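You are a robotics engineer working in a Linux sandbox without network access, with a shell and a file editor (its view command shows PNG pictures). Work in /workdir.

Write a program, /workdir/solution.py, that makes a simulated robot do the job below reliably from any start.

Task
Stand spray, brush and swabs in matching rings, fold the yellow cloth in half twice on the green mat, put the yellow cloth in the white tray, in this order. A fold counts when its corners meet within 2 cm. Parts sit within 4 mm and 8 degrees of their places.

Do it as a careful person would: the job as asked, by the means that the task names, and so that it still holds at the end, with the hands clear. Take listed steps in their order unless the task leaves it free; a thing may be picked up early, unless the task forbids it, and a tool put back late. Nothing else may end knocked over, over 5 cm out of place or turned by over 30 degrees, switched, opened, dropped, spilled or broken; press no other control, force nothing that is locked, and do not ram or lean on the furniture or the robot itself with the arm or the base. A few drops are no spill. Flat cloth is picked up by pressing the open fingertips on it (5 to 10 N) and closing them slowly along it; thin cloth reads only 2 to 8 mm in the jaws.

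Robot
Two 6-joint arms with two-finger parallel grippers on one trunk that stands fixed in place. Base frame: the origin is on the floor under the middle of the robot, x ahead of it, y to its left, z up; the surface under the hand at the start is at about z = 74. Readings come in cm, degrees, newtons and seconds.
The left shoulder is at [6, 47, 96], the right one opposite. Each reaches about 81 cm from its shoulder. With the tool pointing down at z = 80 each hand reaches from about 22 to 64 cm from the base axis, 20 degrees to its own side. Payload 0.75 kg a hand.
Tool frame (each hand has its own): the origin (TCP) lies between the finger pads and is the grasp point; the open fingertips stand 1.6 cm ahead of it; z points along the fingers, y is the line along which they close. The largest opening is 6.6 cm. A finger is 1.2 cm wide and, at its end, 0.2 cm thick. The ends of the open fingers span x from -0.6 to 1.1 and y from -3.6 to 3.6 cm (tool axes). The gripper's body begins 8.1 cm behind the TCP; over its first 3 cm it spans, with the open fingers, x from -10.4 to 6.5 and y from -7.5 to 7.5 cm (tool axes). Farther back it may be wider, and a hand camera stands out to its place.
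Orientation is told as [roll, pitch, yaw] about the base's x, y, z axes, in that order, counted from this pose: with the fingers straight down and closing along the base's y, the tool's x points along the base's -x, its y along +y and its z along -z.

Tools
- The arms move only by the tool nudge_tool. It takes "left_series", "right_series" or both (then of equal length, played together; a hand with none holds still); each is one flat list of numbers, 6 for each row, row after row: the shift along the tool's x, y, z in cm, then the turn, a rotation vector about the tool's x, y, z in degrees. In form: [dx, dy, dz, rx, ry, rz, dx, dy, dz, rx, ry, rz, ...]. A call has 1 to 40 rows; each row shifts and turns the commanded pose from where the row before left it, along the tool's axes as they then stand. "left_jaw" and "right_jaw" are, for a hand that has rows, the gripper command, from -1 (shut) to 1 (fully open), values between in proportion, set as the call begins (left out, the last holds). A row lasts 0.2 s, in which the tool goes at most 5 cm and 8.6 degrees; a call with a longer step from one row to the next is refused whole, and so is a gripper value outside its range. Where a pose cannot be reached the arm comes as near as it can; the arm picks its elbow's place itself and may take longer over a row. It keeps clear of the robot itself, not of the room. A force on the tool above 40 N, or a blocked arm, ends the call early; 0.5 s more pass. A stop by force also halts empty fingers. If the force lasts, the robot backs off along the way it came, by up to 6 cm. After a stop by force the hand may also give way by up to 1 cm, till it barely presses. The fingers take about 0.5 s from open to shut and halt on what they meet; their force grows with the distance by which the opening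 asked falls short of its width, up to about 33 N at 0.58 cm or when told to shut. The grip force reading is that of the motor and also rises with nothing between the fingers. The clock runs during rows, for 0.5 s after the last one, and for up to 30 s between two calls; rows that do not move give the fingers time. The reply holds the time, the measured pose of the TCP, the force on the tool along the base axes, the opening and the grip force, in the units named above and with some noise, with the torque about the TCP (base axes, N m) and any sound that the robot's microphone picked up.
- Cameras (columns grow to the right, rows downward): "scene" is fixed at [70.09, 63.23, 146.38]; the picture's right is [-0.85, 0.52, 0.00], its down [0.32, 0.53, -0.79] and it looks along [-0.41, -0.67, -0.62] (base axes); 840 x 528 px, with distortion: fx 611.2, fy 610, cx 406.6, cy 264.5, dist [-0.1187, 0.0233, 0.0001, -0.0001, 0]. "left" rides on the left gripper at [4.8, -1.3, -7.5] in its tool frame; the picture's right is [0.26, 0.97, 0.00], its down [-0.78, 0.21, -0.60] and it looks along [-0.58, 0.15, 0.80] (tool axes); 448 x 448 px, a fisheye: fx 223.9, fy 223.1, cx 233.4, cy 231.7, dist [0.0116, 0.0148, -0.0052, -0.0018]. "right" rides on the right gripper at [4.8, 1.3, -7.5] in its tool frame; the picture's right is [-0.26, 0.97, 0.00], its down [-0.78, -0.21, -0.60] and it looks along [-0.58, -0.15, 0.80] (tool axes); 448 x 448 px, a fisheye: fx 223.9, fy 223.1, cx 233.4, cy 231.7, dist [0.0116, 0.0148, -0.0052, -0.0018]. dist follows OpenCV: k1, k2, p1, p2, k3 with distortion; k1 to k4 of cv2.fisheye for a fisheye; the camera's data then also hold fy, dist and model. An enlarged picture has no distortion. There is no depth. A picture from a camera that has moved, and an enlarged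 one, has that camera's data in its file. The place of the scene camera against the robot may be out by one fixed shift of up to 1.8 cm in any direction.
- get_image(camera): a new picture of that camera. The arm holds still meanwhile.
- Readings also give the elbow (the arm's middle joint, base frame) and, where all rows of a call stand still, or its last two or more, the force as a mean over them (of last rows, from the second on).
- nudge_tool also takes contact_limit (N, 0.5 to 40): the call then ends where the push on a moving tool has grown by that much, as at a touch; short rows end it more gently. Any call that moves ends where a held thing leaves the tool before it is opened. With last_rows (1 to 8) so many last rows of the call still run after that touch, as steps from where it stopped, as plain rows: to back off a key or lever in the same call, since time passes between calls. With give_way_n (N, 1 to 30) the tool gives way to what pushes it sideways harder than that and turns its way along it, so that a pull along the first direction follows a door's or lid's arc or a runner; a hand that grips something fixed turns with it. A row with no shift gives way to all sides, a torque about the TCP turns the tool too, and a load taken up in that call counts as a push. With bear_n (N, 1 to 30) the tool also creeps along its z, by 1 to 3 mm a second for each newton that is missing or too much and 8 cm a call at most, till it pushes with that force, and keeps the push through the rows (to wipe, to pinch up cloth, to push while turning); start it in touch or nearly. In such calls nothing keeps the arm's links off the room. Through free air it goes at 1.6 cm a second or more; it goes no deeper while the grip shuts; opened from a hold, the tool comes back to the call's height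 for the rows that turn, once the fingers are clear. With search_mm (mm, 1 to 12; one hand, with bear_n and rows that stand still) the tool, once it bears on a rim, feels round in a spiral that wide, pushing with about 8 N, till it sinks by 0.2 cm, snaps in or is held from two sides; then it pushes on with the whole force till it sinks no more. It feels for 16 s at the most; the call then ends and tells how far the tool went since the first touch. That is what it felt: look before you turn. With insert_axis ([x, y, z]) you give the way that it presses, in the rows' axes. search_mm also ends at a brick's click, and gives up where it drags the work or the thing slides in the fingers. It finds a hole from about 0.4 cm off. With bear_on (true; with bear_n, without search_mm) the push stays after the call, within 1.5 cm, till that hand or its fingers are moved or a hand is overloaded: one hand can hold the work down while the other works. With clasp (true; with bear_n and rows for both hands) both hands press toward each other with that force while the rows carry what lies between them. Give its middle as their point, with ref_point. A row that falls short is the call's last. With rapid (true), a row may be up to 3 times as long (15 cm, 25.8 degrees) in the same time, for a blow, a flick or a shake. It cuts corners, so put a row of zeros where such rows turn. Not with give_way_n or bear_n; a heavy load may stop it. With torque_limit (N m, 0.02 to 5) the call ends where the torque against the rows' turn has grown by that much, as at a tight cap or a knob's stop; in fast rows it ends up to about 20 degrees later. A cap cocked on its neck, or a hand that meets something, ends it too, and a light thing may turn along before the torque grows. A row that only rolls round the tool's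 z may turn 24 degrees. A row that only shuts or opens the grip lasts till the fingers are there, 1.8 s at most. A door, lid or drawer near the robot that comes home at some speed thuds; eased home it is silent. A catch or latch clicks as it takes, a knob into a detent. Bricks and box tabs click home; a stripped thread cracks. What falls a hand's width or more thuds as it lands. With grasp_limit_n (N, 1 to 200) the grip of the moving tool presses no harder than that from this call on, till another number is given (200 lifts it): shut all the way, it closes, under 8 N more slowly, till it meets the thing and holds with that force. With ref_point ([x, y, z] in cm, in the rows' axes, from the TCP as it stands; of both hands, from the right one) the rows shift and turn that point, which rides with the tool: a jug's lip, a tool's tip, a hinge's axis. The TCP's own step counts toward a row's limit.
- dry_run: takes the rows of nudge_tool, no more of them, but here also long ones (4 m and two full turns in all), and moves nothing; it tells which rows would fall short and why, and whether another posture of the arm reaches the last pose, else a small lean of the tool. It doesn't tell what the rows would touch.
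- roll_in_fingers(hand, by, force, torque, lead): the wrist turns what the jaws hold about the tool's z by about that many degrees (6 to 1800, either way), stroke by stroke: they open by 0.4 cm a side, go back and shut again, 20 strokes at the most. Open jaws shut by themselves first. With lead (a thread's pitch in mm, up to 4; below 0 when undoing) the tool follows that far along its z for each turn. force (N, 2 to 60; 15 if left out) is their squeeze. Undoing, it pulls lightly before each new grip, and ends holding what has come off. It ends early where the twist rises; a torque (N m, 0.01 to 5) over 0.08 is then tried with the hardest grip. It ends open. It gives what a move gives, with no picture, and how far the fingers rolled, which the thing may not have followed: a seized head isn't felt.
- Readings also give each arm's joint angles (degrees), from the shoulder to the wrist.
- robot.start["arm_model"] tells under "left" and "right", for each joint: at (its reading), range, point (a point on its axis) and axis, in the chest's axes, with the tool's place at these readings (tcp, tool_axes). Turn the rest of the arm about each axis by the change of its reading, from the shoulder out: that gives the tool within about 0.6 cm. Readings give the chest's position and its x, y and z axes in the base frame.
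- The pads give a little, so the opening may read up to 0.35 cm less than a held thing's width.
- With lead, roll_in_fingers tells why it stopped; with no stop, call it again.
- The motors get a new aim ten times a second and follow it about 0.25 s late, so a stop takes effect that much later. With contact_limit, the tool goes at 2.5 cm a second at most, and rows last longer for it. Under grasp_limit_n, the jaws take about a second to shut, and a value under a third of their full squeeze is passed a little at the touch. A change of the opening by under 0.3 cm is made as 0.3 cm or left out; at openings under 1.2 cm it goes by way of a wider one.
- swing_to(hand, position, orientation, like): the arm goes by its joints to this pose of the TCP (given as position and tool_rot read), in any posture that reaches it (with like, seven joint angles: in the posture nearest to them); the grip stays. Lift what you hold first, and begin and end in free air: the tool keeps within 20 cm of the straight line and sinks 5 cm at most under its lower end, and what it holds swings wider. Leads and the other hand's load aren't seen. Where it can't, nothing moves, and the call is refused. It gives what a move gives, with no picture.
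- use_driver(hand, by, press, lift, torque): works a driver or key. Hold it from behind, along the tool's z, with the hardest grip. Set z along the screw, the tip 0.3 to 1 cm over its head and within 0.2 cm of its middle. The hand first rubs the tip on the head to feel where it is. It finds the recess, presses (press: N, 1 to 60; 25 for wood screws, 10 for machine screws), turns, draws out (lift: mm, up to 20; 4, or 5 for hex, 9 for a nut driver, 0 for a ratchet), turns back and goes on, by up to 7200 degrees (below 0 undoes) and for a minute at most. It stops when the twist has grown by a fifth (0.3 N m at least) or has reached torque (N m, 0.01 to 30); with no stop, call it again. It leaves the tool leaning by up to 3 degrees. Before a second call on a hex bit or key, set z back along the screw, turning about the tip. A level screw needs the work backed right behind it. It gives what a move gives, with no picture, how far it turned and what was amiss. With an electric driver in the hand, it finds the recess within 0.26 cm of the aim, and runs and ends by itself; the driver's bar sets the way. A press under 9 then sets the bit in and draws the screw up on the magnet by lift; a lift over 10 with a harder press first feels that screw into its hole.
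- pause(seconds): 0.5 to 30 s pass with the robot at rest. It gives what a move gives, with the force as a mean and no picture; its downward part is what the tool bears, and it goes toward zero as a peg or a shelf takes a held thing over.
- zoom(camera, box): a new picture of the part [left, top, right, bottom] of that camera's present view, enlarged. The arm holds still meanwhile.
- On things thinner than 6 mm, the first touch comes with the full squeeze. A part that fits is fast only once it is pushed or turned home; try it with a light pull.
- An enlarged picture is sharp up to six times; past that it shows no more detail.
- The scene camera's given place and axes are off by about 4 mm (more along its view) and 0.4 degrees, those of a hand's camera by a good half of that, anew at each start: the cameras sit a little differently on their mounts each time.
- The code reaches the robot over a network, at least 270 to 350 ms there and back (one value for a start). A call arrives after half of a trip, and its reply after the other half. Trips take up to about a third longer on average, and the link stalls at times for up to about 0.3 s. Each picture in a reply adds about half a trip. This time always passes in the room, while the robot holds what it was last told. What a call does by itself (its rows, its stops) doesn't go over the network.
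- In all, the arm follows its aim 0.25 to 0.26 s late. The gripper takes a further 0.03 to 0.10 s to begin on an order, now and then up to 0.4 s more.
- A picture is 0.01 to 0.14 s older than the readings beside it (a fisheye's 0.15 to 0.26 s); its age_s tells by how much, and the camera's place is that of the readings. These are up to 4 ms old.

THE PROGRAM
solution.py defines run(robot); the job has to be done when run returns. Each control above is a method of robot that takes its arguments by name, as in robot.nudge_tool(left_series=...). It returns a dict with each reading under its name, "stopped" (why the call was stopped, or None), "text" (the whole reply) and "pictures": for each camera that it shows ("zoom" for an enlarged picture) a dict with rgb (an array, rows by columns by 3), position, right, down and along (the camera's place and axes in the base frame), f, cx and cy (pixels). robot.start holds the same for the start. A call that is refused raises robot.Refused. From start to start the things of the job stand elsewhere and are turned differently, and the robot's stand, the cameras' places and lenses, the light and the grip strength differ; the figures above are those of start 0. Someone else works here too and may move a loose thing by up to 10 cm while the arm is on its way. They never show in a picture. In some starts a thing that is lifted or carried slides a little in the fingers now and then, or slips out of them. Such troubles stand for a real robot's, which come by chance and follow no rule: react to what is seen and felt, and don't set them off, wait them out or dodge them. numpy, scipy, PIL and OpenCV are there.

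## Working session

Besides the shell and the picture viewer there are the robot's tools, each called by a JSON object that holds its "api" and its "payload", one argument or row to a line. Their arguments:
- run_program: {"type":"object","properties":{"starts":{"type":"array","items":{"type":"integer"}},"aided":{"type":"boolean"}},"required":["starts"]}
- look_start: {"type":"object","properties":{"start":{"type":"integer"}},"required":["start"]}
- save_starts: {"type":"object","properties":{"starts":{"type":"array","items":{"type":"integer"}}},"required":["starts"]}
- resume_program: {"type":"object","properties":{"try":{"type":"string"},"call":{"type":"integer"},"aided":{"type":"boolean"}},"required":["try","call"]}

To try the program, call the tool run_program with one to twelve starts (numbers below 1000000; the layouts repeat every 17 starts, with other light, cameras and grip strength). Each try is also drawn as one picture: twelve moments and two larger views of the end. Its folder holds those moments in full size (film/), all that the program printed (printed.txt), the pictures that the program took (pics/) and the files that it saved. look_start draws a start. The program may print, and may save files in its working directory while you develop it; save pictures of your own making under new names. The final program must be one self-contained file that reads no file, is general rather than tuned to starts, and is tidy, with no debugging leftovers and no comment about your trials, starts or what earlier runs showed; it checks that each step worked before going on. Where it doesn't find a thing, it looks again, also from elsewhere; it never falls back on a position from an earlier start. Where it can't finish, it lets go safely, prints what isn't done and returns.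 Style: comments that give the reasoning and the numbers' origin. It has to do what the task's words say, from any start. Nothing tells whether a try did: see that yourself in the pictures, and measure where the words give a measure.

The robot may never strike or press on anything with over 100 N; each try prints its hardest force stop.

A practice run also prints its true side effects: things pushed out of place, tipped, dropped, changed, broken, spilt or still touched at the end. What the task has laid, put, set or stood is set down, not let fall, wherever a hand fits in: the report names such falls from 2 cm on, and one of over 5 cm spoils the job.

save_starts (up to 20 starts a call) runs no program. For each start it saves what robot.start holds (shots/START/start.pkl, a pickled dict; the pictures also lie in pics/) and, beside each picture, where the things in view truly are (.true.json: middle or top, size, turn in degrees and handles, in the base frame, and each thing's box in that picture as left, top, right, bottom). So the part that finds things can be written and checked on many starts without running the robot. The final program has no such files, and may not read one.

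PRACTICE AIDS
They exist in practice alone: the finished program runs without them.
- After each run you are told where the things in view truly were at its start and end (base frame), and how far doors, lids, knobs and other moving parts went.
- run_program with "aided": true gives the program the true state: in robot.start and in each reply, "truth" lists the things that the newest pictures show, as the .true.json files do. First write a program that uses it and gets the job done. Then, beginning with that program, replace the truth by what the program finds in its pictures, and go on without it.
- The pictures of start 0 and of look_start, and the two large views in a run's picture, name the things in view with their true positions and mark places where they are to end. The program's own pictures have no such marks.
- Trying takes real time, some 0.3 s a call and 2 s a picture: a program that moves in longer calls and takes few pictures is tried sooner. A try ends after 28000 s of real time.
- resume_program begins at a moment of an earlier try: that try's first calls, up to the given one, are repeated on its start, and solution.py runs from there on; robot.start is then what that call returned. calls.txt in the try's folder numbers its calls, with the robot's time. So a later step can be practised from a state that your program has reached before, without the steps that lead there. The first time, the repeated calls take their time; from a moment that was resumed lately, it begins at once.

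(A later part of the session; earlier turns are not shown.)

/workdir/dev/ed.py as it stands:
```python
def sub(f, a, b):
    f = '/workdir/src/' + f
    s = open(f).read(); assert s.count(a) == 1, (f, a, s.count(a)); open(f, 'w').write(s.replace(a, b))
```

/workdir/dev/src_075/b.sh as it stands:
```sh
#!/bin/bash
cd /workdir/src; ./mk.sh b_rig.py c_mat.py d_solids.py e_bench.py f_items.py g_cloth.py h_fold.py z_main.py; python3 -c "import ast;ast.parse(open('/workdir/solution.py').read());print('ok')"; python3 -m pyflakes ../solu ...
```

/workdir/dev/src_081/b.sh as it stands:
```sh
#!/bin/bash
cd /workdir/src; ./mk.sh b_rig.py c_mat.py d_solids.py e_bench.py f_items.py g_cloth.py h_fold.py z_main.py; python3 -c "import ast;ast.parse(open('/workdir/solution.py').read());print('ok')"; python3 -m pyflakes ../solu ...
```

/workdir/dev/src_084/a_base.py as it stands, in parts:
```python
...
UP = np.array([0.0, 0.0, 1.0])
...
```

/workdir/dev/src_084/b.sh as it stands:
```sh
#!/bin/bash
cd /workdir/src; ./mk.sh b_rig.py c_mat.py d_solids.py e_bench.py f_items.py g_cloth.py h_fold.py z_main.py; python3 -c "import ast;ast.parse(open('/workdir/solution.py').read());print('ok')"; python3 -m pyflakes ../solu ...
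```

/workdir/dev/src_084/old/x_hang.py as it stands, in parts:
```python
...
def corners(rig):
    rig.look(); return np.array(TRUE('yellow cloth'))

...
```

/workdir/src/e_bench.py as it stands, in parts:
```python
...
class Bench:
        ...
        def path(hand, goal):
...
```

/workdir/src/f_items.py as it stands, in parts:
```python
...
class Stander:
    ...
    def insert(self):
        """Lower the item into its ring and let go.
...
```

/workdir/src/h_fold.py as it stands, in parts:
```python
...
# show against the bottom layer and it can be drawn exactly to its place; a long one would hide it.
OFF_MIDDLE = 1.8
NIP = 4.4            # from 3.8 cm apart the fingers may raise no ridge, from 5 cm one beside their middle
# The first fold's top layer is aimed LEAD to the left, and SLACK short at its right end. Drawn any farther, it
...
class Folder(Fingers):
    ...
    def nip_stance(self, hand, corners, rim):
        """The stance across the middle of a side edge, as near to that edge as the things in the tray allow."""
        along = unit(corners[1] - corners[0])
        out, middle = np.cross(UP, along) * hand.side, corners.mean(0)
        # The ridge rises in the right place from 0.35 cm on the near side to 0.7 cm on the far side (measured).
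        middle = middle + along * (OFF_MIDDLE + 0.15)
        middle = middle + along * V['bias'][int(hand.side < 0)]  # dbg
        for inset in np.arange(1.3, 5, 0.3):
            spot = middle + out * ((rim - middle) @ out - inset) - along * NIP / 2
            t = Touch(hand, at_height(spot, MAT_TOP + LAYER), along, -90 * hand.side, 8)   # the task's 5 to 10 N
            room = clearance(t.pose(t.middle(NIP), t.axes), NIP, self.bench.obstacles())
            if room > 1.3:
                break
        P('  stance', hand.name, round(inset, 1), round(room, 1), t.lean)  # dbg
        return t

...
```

{"api": "run_program", "payload": {
  "starts": [100180,100181,100182,100183,100184,100176,100173,100177,100185,100186],
  "aided": true
}}

```text
start 100180: the program ran to its end; ended at 36 s after 19 calls; force stops 0; side effects: polish cloth is still touched; picture: runs/091_start100180/film.png
truly, at the start (base frame, cm): screen spray middle [60.2, -24.7, 79.6], turned 162.0 degrees; dust brush middle [66.1, -20.2, 78.2], turned 82.0 degrees; swab tube middle [71.7, -24.4, 78.0], turned -24.0 degrees; yellow cloth middle [45.5, 6.0, 74.3], its own corners [[27.3, 21.2, 74.3], [30.4, -11.0, 74.3], [62.6, -8.6, 74.3], [59.5, 23.6, 74.3]], 100% lying open; green mat top [47.3, 8.0, 74.2], turned 90.0 degrees; white tray top [39.1, -25.0, 74.4], turned 90.0 degrees; white tray middle [41.8, -25.0, 75.7], turned -90.0 degrees; battery cell middle [46.8, -43.0, 75.5], turned -90.0 degrees; battery cell middle [42.8, -43.0, 75.5], turned 90.0 degrees; battery cell middle [50.8, -43.0, 75.5], turned -90.0 degrees; battery cell middle [38.8, -43.0, 75.5], turned 90.0 degrees; cell rest middle [44.8, -43.0, 74.5], turned -90.0 degrees; battery cell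 middle [54.8, -43.0, 75.5], turned 90.0 degrees; battery cell middle [34.8, -43.0, 75.5], turned -90.0 degrees; lower battery shell middle [44.8, -64.0, 74.6], turned -90.0 degrees; upper battery shell middle [56.3, -64.0, 74.7], turned -90.0 degrees
truly, at the end (base frame, cm): screen spray middle [60.2, -24.7, 79.6], turned 162.0 degrees; dust brush middle [66.1, -20.2, 78.2], turned 82.0 degrees; swab tube middle [71.7, -24.4, 78.0], turned -24.0 degrees; yellow cloth middle [46.6, 6.1, 85.0], its own corners [[44.6, 22.9, 76.0], [48.0, -9.2, 76.1], [48.8, -10.0, 78.9], [45.4, 22.1, 78.8]], 8% lying open; green mat top [47.3, 8.0, 74.2], turned 90.0 degrees; white tray top [39.1, -25.0, 74.4], turned 90.0 degrees; white tray middle [41.8, -25.0, 75.7], turned -90.0 degrees; battery cell middle [46.8, -43.0, 75.5], turned -90.0 degrees; battery cell middle [50.8, -43.0, 75.5], turned -90.0 degrees; battery cell middle [42.8, -43.0, 75.5], turned 90.0 degrees; battery cell middle [54.8, -43.0, 75.5], turned 90.0 degrees; cell rest middle [44.8, -43.0, 74.5], turned -90.0 degrees; battery cell middle [38.8, -43.0, 75.5], turned 90.0 degrees; battery cell middle [34.8, -43.0, 75.5], turned -90.0 degrees

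start 100181: the program ran to its end; ended at 37 s after 20 calls; force stops 0; side effects: polish cloth is still touched; picture: runs/091_start100181/film.png
truly, at the start (base frame, cm): screen spray middle [61.4, -45.0, 79.6], turned 40.0 degrees; dust brush middle [69.0, -16.5, 78.2], turned 88.0 degrees; swab tube middle [67.9, -31.0, 78.0], turned -88.0 degrees; yellow cloth middle [46.0, 7.0, 74.3], its own corners [[27.6, 22.0, 74.3], [31.1, -10.2, 74.3], [63.3, -7.4, 74.3], [59.8, 24.8, 74.3]], 100% lying open; green mat top [47.3, 8.0, 74.2], turned 90.0 degrees; white tray top [39.1, -25.0, 74.4], turned 90.0 degrees; battery cell middle [42.8, -43.0, 75.5], turned 90.0 degrees; battery cell middle [46.8, -43.0, 75.5], turned -90.0 degrees; battery cell middle [38.8, -43.0, 75.5], turned 90.0 degrees; battery cell middle [50.8, -43.0, 75.5], turned -90.0 degrees; cell rest middle [44.8, -43.0, 74.5], turned -90.0 degrees; battery cell middle [34.8, -43.0, 75.5], turned -90.0 degrees; battery cell middle [54.8, -43.0, 75.5], turned 90.0 degrees; white tray middle [41.8, -25.0, 75.7], turned -90.0 degrees; lower battery shell middle [44.8, -64.0, 74.6], turned -90.0 degrees; upper battery shell middle [56.3, -64.0, 74.7], turned -90.0 degrees
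truly, at the end (base frame, cm): screen spray middle [61.4, -45.0, 79.6], turned 40.0 degrees; dust brush middle [69.0, -16.5, 78.2], turned 88.0 degrees; swab tube middle [67.9, -31.0, 78.0], turned -88.0 degrees; yellow cloth middle [46.9, 7.0, 85.3], its own corners [[44.6, 23.6, 76.2], [47.7, -8.4, 76.6], [48.9, -9.1, 79.1], [45.6, 23.0, 79.1]], 9% lying open; green mat top [47.3, 8.0, 74.2], turned 90.0 degrees; white tray middle [41.8, -25.0, 75.7], turned -90.0 degrees; battery cell middle [46.8, -43.0, 75.5], turned -90.0 degrees; battery cell middle [50.8, -43.0, 75.5], turned -90.0 degrees; battery cell middle [42.8, -43.0, 75.5], turned 90.0 degrees; battery cell middle [54.8, -43.0, 75.5], turned 90.0 degrees; cell rest middle [44.8, -43.0, 74.5], turned -90.0 degrees; battery cell middle [38.8, -43.0, 75.5], turned 90.0 degrees; battery cell middle [34.8, -43.0, 75.5], turned -90.0 degrees

start 100182: the program ran to its end; ended at 35 s after 19 calls; force stops 0; side effects: polish cloth is still touched; picture: runs/091_start100182/film.png
truly, at the start (base frame, cm): screen spray middle [67.2, -24.4, 79.6], turned -13.0 degrees; dust brush middle [61.3, -25.4, 78.2], turned -84.0 degrees; swab tube middle [62.6, -31.8, 78.0], turned 173.0 degrees; yellow cloth middle [46.0, 10.0, 74.3], its own corners [[29.6, 26.9, 74.3], [29.3, -5.4, 74.3], [61.6, -6.2, 74.3], [61.8, 26.1, 74.3]], 100% lying open; green mat top [47.3, 8.0, 74.2], turned 90.0 degrees; white tray top [39.1, -25.0, 74.4], turned 90.0 degrees; battery cell middle [38.8, -43.0, 75.5], turned 90.0 degrees; battery cell middle [42.8, -43.0, 75.5], turned 90.0 degrees; battery cell middle [34.8, -43.0, 75.5], turned -90.0 degrees; white tray middle [41.8, -25.0, 75.7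], turned -90.0 degrees; battery cell middle [46.8, -43.0, 75.5], turned -90.0 degrees; cell rest middle [44.8, -43.0, 74.5], turned -90.0 degrees; battery cell middle [50.8, -43.0, 75.5], turned -90.0 degrees; battery cell middle [54.8, -43.0, 75.5], turned 90.0 degrees; lower battery shell middle [44.8, -64.0, 74.6], turned -90.0 degrees; upper battery shell middle [56.3, -64.0, 74.7], turned -90.0 degrees
truly, at the end (base frame, cm): screen spray middle [67.2, -24.4, 79.6], turned -13.0 degrees; dust brush middle [61.3, -25.4, 78.2], turned -84.0 degrees; swab tube middle [62.6, -31.8, 78.0], turned 173.0 degrees; yellow cloth middle [47.0, 10.5, 85.2], its own corners [[46.4, 27.5, 76.5], [44.4, -4.6, 76.2], [46.0, -5.5, 78.7], [47.1, 26.7, 79.3]], 8% lying open; green mat top [47.3, 8.0, 74.2], turned 90.0 degrees; white tray top [39.1, -25.0, 74.4], turned 90.0 degrees; white tray middle [41.8, -25.0, 75.7], turned -90.0 degrees; battery cell middle [46.8, -43.0, 75.5], turned -90.0 degrees; battery cell middle [42.8, -43.0, 75.5], turned 90.0 degrees; battery cell middle [50.8, -43.0, 75.5], turned -90.0 degrees; cell rest middle [44.8, -43.0, 74.5], turned -90.0 degrees; battery cell middle [38.8, -43.0, 75.5], turned 90.0 degrees; battery cell middle [54.8, -43.0, 75.5], turned 90.0 degrees; module rest middle [53.3, 63.0, 74.7], turned -90.0 degrees

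start 100183: the program ran to its end; ended at 38 s after 20 calls; force stops 0; side effects: polish cloth is still touched; picture: runs/091_start100183/film.png
truly, at the start (base frame, cm): screen spray middle [71.4, -23.9, 79.6], turned 0.0 degrees; dust brush middle [58.7, -35.9, 78.2], turned -178.0 degrees; swab tube middle [58.8, -26.3, 78.0], turned -145.0 degrees; yellow cloth middle [50.5, -1.5, 74.3], its own corners [[31.9, 13.1, 74.3], [35.9, -18.9, 74.3], [68.0, -15.5, 74.3], [64.0, 16.5, 74.3]], 100% lying open; green mat top [47.3, -2.0, 74.2], turned 90.0 degrees; white tray top [39.1, -35.0, 74.4], turned 90.0 degrees; white tray middle [41.8, -35.0, 75.7], turned -90.0 degrees; battery cell middle [34.8, -53.0, 75.5], turned -90.0 degrees; battery cell middle [38.8, -53.0, 75.5], turned 90.0 degrees; battery cell middle [42.8, -53.0, 75.5], turned 90.0 degrees; battery cell middle [46.8, -53.0, 75.5], turned -90.0 degrees; cell rest middle [44.8, -53.0, 74.5], turned -90.0 degrees; battery cell middle [50.8, -53.0, 75.5], turned -90.0 degrees; battery cell middle [54.8, -53.0, 75.5], turned 90.0 degrees
truly, at the end (base frame, cm): screen spray middle [71.4, -23.9, 79.6], turned 0.0 degrees; dust brush middle [58.7, -35.9, 78.2], turned -178.0 degrees; swab tube middle [58.8, -26.3, 78.0], turned -145.0 degrees; yellow cloth middle [51.0, -1.8, 84.8], its own corners [[48.4, 14.7, 75.5], [52.0, -17.2, 76.1], [52.4, -18.0, 78.9], [49.4, 14.0, 78.3]], 7% lying open; green mat top [47.3, -2.0, 74.2], turned 90.0 degrees; white tray top [39.1, -35.0, 74.4], turned 90.0 degrees; white tray middle [41.8, -35.0, 75.7], turned -90.0 degrees; battery cell middle [50.8, -53.0, 75.5], turned -90.0 degrees; battery cell middle [54.8, -53.0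, 75.5], turned 90.0 degrees; battery cell middle [46.8, -53.0, 75.5], turned -90.0 degrees; battery cell middle [42.8, -53.0, 75.5], turned 90.0 degrees; cell rest middle [44.8, -53.0, 74.5], turned -90.0 degrees; battery cell middle [38.8, -53.0, 75.5], turned 90.0 degrees; battery cell middle [34.8, -53.0, 75.5], turned -90.0 degrees; module rest middle [53.3, 53.0, 74.7], turned -90.0 degrees

start 100184: the program ran to its end; ended at 37 s after 19 calls; force stops 0; side effects: polish cloth is still touched; picture: runs/091_start100184/film.png
truly, at the start (base frame, cm): screen spray middle [63.0, -22.0, 79.6], turned 85.0 degrees; dust brush middle [58.3, -20.8, 78.2], turned 3.0 degrees; swab tube middle [67.3, -28.1, 78.0], turned 127.0 degrees; yellow cloth middle [45.0, 7.6, 74.3], its own corners [[26.8, 22.7, 74.3], [30.0, -9.4, 74.3], [62.2, -6.9, 74.3], [58.9, 25.3, 74.3]], 100% lying open; green mat top [47.3, 8.0, 74.2], turned 90.0 degrees; white tray top [39.1, -25.0, 74.4], turned 90.0 degrees; minus contact middle [35.6, -83.1, 75.5], turned -90.0 degrees; bridge contact middle [42.2, -83.1, 75.5], turned -90.0 degrees; contact rest middle [44.8, -85.5, 74.5], turned -90.0 degrees; lower battery shell middle [44.8, -64.0, 74.6], turned -90.0 degrees; white tray middle [41.8, -25.0, 75.7], turned -90.0 degrees; upper battery shell middle [56.3, -64.0, 74.7], turned -90.0 degrees
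truly, at the end (base frame, cm): screen spray middle [63.0, -22.0, 79.6], turned 85.0 degrees; dust brush middle [58.3, -20.8, 78.2], turned 3.0 degrees; swab tube middle [67.3, -28.1, 78.0], turned 127.0 degrees; yellow cloth middle [46.0, 8.1, 84.3], its own corners [[44.4, 25.1, 75.8], [46.3, -7.1, 75.1], [46.6, -7.9, 77.9], [45.4, 24.3, 78.6]], 9% lying open; white tray top [39.1, -25.0, 74.4], turned 90.0 degrees; white tray middle [41.8, -25.0, 75.7], turned -90.0 degrees; battery cell middle [46.8, -43.0, 75.5], turned -90.0 degrees; battery cell middle [50.8, -43.0, 75.5], turned -90.0 degrees; battery cell middle [42.8, -43.0, 75.5], turned 90.0 degrees; cell rest middle [44.8, -43.0, 74.5], turned -90.0 degrees; battery cell middle [54.8, -43.0, 75.5], turned 90.0 degrees; battery cell middle [38.8, -43.0, 75.5], turned 90.0 degrees; battery cell middle [34.8, -43.0, 75.5], turned -90.0 degrees; loudspeaker middle [54.7, 58.8, 75.7], turned -90.0 degrees

start 100176: the program ran to its end; ended at 37 s after 19 calls; force stops 0; side effects: polish cloth is still touched; picture: runs/091_start100176/film.png
truly, at the start (base frame, cm): screen spray middle [67.5, -30.7, 79.6], turned 66.0 degrees; dust brush middle [62.2, -31.6, 78.2], turned 88.0 degrees; swab tube middle [62.9, -17.7, 78.0], turned 175.0 degrees; yellow cloth middle [49.0, 7.6, 74.3], its own corners [[30.0, 21.7, 74.3], [34.9, -10.2, 74.3], [66.9, -6.0, 74.3], [62.0, 26.0, 74.3]], 100% lying open; green mat top [47.3, 8.0, 74.2], turned 90.0 degrees; white tray top [39.1, -25.0, 74.4], turned 90.0 degrees; minus contact middle [35.6, -83.1, 75.5], turned -90.0 degrees; bridge contact middle [42.2, -83.1, 75.5], turned -90.0 degrees; contact rest middle [44.8, -85.5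, 74.5], turned -90.0 degrees; lower battery shell middle [44.8, -64.0, 74.6], turned -90.0 degrees; white tray middle [41.8, -25.0, 75.7], turned -90.0 degrees; upper battery shell middle [56.3, -64.0, 74.7], turned -90.0 degrees; battery cell middle [34.8, -43.0, 75.5], turned -90.0 degrees; battery cell middle [38.8, -43.0, 75.5], turned 90.0 degrees
truly, at the end (base frame, cm): screen spray middle [67.5, -30.7, 79.6], turned 66.0 degrees; dust brush middle [62.2, -31.6, 78.2], turned 88.0 degrees; swab tube middle [62.9, -17.7, 78.0], turned 175.0 degrees; yellow cloth middle [49.9, 7.8, 84.9], its own corners [[46.0, 24.8, 77.0], [53.3, -6.6, 76.3], [54.2, -8.6, 79.1], [47.0, 22.8, 77.2]], 8% lying open; green mat top [47.3, 8.0, 74.2], turned 90.0 degrees; white tray top [39.1, -25.0, 74.4], turned 90.0 degrees; white tray middle [41.8, -25.0, 75.7], turned -90.0 degrees; battery cell middle [50.8, -43.0, 75.5], turned -90.0 degrees; battery cell middle [54.8, -43.0, 75.5], turned 90.0 degrees; port board middle [48.8, 58.8, 75.6], turned -90.0 degrees; battery cell middle [46.8, -43.0, 75.5], turned -90.0 degrees; battery cell middle [42.8, -43.0, 75.5], turned 90.0 degrees; cell rest middle [44.8, -43.0, 74.5], turned -90.0 degrees; battery cell middle [38.8, -43.0, 75.5], turned 90.0 degrees; battery cell middle [34.8, -43.0, 75.5], turned -90.0 degrees

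start 100173: the program ran to its end; ended at 39 s after 19 calls; force stops 0; side effects: polish cloth is still touched; picture: runs/091_start100173/film.png
truly, at the start (base frame, cm): screen spray middle [60.0, -22.8, 79.6], turned 149.0 degrees; dust brush middle [60.8, -35.2, 78.2], turned -93.0 degrees; swab tube middle [68.4, -33.7, 78.0], turned -13.0 degrees; yellow cloth middle [45.0, 10.9, 74.3], its own corners [[26.7, 25.9, 74.3], [30.1, -6.2, 74.3], [62.2, -3.5, 74.3], [58.8, 28.7, 74.3]], 100% lying open; green mat top [47.3, 8.0, 74.2], turned 90.0 degrees; white tray top [39.1, -25.0, 74.4], turned 90.0 degrees; minus contact middle [35.6, -83.1, 75.5], turned -90.0 degrees; bridge contact middle [42.2, -83.1, 75.5], turned -90.0 degrees; contact rest middle [44.8, -85.5, 74.5], turned -90.0 degrees; lower battery shell middle [44.8, -64.0, 74.6], turned -90.0 degrees; upper battery shell middle [56.3, -64.0, 74.7], turned -90.0 degrees; battery cell middle [34.8, -43.0, 75.5], turned -90.0 degrees; battery cell middle [38.8, -43.0, 75.5], turned 90.0 degrees; white tray middle [41.8, -25.0, 75.7], turned -90.0 degrees
truly, at the end (base frame, cm): screen spray middle [60.0, -22.8, 79.6], turned 149.0 degrees; dust brush middle [60.8, -35.2, 78.2], turned -93.0 degrees; swab tube middle [68.4, -33.7, 78.0], turned -13.0 degrees; yellow cloth middle [46.3, 11.3, 84.0], its own corners [[44.9, 28.1, 75.1], [48.0, -4.1, 75.2], [48.2, -4.9, 78.0], [45.5, 27.2, 77.7]], 9% lying open; green mat top [47.3, 8.0, 74.2], turned 90.0 degrees; white tray top [39.1, -25.0, 74.4], turned 90.0 degrees; white tray middle [41.8, -25.0, 75.7], turned -90.0 degrees; battery cell middle [46.8, -43.0, 75.5], turned -90.0 degrees; module rest middle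 [53.3, 63.0, 74.7], turned -90.0 degrees; battery cell middle [50.8, -43.0, 75.5], turned -90.0 degrees; battery cell middle [42.8, -43.0, 75.5], turned 90.0 degrees; battery cell middle [54.8, -43.0, 75.5], turned 90.0 degrees; cell rest middle [44.8, -43.0, 74.5], turned -90.0 degrees; battery cell middle [38.8, -43.0, 75.5], turned 90.0 degrees; phone battery middle [48.7, 65.4, 75.7], turned -90.0 degrees; battery cell middle [34.8, -43.0, 75.5], turned -90.0 degrees

start 100177: the program ran to its end; ended at 42 s after 24 calls; force stops 0; side effects: polish cloth is still touched; picture: runs/091_start100177/film.png
truly, at the start (base frame, cm): screen spray middle [66.5, -18.6, 79.6], turned 165.0 degrees; dust brush middle [65.7, -30.4, 78.2], turned -76.0 degrees; swab tube middle [60.9, -41.2, 78.0], turned 7.0 degrees; yellow cloth middle [45.7, 5.7, 74.3], its own corners [[27.6, 21.0, 74.3], [30.5, -11.2, 74.3], [62.7, -9.0, 74.3], [59.8, 23.2, 74.3]], 100% lying open; green mat top [47.3, 8.0, 74.2], turned 90.0 degrees; white tray top [39.1, -25.0, 74.4], turned 90.0 degrees; white tray middle [41.8, -25.0, 75.7], turned -90.0 degrees; battery cell middle [34.8, -43.0, 75.5], turned -90.0 degrees; battery cell middle [38.8, -43.0, 75.5], turned 90.0 degrees; battery cell middle [42.8, -43.0, 75.5], turned 90.0 degrees; battery cell middle [46.8, -43.0, 75.5], turned -90.0 degrees; cell rest middle [44.8, -43.0, 74.5], turned -90.0 degrees; battery cell middle [50.8, -43.0, 75.5], turned -90.0 degrees; battery cell middle [54.8, -43.0, 75.5], turned 90.0 degrees
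truly, at the end (base frame, cm): screen spray middle [66.5, -18.6, 79.6], turned 165.0 degrees; dust brush middle [65.7, -30.4, 78.2], turned -76.0 degrees; swab tube middle [60.9, -41.2, 78.0], turned 7.0 degrees; yellow cloth middle [46.5, 6.1, 85.4], its own corners [[44.6, 23.0, 76.8], [47.6, -9.1, 75.9], [47.8, -9.8, 78.7], [45.3, 22.3, 79.7]], 7% lying open; green mat top [47.3, 8.0, 74.2], turned 90.0 degrees; white tray top [39.1, -25.0, 74.4], turned 90.0 degrees; white tray middle [41.8, -25.0, 75.7], turned -90.0 degrees; battery cell middle [46.8, -43.0, 75.5], turned -90.0 degrees; battery cell middle [50.8, -43.0, 75.5], turned -90.0 degrees; battery cell middle [42.8, -43.0, 75.5], turned 90.0 degrees; battery cell middle [54.8, -43.0, 75.5], turned 90.0 degrees; cell rest middle [44.8, -43.0, 74.5], turned -90.0 degrees; battery cell middle [38.8, -43.0, 75.5], turned 90.0 degrees; battery cell middle [34.8, -43.0, 75.5], turned -90.0 degrees

start 100185: the program ran to its end; ended at 36 s after 19 calls; force stops 0; side effects: polish cloth is still touched; picture: runs/091_start100185/film.png
truly, at the start (base frame, cm): screen spray middle [63.7, -40.5, 79.6], turned -136.0 degrees; dust brush middle [59.7, -25.6, 78.2], turned -145.0 degrees; swab tube middle [68.8, -22.5, 78.0], turned -136.0 degrees; yellow cloth middle [47.5, 6.2, 74.3], its own corners [[29.7, 21.9, 74.3], [32.0, -10.4, 74.3], [64.2, -8.8, 74.3], [62.0, 23.4, 74.3]], 100% lying open; green mat top [47.3, 3.0, 74.2], turned 90.0 degrees; white tray top [39.1, -30.0, 74.4], turned 90.0 degrees; minus contact middle [35.6, -88.1, 75.5], turned -90.0 degrees; bridge contact middle [42.2, -88.1, 75.5], turned -90.0 degrees; lower battery shell middle [44.8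, -69.0, 74.6], turned -90.0 degrees; contact rest middle [44.8, -90.5, 74.5], turned -90.0 degrees; battery cell middle [34.8, -48.0, 75.5], turned -90.0 degrees; upper battery shell middle [56.3, -69.0, 74.7], turned -90.0 degrees; battery cell middle [38.8, -48.0, 75.5], turned 90.0 degrees; battery cell middle [42.8, -48.0, 75.5], turned 90.0 degrees
truly, at the end (base frame, cm): screen spray middle [63.7, -40.5, 79.6], turned -136.0 degrees; dust brush middle [59.7, -25.6, 78.2], turned -145.0 degrees; swab tube middle [68.8, -22.5, 78.0], turned -136.0 degrees; yellow cloth middle [48.3, 6.2, 84.6], its own corners [[46.7, 22.9, 75.5], [47.9, -9.3, 76.0], [49.3, -10.0, 78.6], [47.5, 22.2, 78.2]], 8% lying open; green mat top [47.3, 3.0, 74.2], turned 90.0 degrees; white tray top [39.1, -30.0, 74.4], turned 90.0 degrees; white tray middle [41.8, -30.0, 75.7], turned -90.0 degrees; module rest middle [53.3, 58.0, 74.7], turned -90.0 degrees; battery cell middle [50.8, -48.0, 75.5], turned -90.0 degrees; battery cell middle [46.8, -48.0, 75.5], turned -90.0 degrees; phone battery middle [48.7, 60.4, 75.7], turned -90.0 degrees; battery cell middle [54.8, -48.0, 75.5], turned 90.0 degrees; battery cell middle [42.8, -48.0, 75.5], turned 90.0 degrees; cell rest middle [44.8, -48.0, 74.5], turned -90.0 degrees; battery cell middle [38.8, -48.0, 75.5], turned 90.0 degrees

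start 100186: the program ran to its end; ended at 35 s after 19 calls; force stops 0; side effects: polish cloth is still touched; picture: runs/091_start100186/film.png
truly, at the start (base frame, cm): screen spray middle [72.9, -24.1, 79.6], turned 88.0 degrees; dust brush middle [60.4, -28.3, 78.2], turned -36.0 degrees; swab tube middle [61.7, -41.7, 78.0], turned 133.0 degrees; yellow cloth middle [48.7, -3.0, 74.3], its own corners [[29.2, 10.5, 74.3], [35.2, -21.3, 74.3], [67.0, -16.0, 74.3], [61.1, 15.8, 74.3]], 100% lying open; green mat top [47.3, -2.0, 74.2], turned 90.0 degrees; white tray top [39.1, -35.0, 74.4], turned 90.0 degrees; white tray middle [41.8, -35.0, 75.7], turned -90.0 degrees; battery cell middle [34.8, -53.0, 75.5], turned -90.0 degrees; battery cell middle [38.8, -53.0, 75.5], turned 90.0 degrees; battery cell middle [42.8, -53.0, 75.5], turned 90.0 degrees; cell rest middle [44.8, -53.0, 74.5], turned -90.0 degrees; battery cell middle [46.8, -53.0, 75.5], turned -90.0 degrees; battery cell middle [50.8, -53.0, 75.5], turned -90.0 degrees; battery cell middle [54.8, -53.0, 75.5], turned 90.0 degrees
truly, at the end (base frame, cm): screen spray middle [72.9, -24.1, 79.6], turned 88.0 degrees; dust brush middle [60.4, -28.3, 78.2], turned -36.0 degrees; swab tube middle [61.7, -41.7, 78.0], turned 133.0 degrees; yellow cloth middle [49.2, -2.8, 84.6], its own corners [[46.2, 13.0, 75.5], [50.9, -18.8, 77.0], [51.3, -18.2, 77.2], [46.6, 13.6, 78.4]], 6% lying open; white tray top [39.1, -35.0, 74.4], turned 90.0 degrees; white tray middle [41.8, -35.0, 75.7], turned -90.0 degrees; battery cell middle [50.8, -53.0, 75.5], turned -90.0 degrees; battery cell middle [54.8, -53.0, 75.5], turned 90.0 degrees; battery cell middle [46.8, -53.0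, 75.5], turned -90.0 degrees; battery cell middle [42.8, -53.0, 75.5], turned 90.0 degrees; cell rest middle [44.8, -53.0, 74.5], turned -90.0 degrees; port board middle [48.8, 48.8, 75.6], turned -90.0 degrees; battery cell middle [38.8, -53.0, 75.5], turned 90.0 degrees
```

```bash
cd /workdir; grep -h -E " (RES|Error|UNSEEN)| NIP .* 0.0$" runs/091_start*/out.txt | cut -d' ' -f3- | sort -k3,3 -k4,4n | cut -c1-200; grep -h " touch" runs/091_start100176/out.txt
```

```text
RES left 4.4 -1.13 0.23 2.7
RES left 4.4 -1.09 0.24 2.7
RES left 4.4 -1.06 0.21 0.2
RES right 4.4 -1.01 0.27 2.5
RES right 4.4 -0.98 0.26 0.2
RES left 4.4 -0.95 0.23 2.8
RES right 4.4 -0.92 0.2 2.8
RES right 4.4 -0.88 0.27 2.6
RES left 4.4 -0.85 0.26 2.8
RES left 4.4 -0.81 0.17 2.5
RES left 4.4 -0.81 0.27 2.9
RES right 4.4 -0.79 0.17 2.4
RES right 4.4 -0.73 0.23 2.8
RES left 4.4 -0.72 0.23 2.8
RES right 4.4 -0.71 0.24 2.8
RES left 4.4 -0.57 0.26 2.9
RES left 4.4 -0.49 0.18 2.9
RES right 4.4 -0.47 0.21 2.7
RES right 4.4 -0.46 0.22 2.8
RES right 4.4 0.34 0.21 2.8
#14 t=22   touch left 0 [ 0.01 -0.18 -0.51] [-4.1, 2.4, 13.9]
#14 t=22   touch right 6 [0.82 0.54 0.37] [-2.7, -2.9, 11.1]
```

```bash
cd /workdir/src; python3 - <<'E'
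import sys,re; sys.path.insert(0,'../dev')
from ed import sub
sub('h_fold.py','''OFF_MIDDLE = 1.8
''','''OFF_MIDDLE = 1.45   # from 1.0 to 1.9 the ridge rises alike, and leaves the top layer 2.7 cm short (measured)
''')
sub('h_fold.py','''        out, middle = np.cross(UP, along) * hand.side, corners.mean(0)
        # The ridge rises in the right place from 0.35 cm on the near side to 0.7 cm on the far side (measured).
        middle = middle + along * (OFF_MIDDLE + 0.15)
''','''        out, middle = np.cross(UP, along) * hand.side, corners.mean(0) + along * OFF_MIDDLE
''')
E
./b.sh 2>&1 | head -2
```

```text
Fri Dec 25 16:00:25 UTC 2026
ok
```

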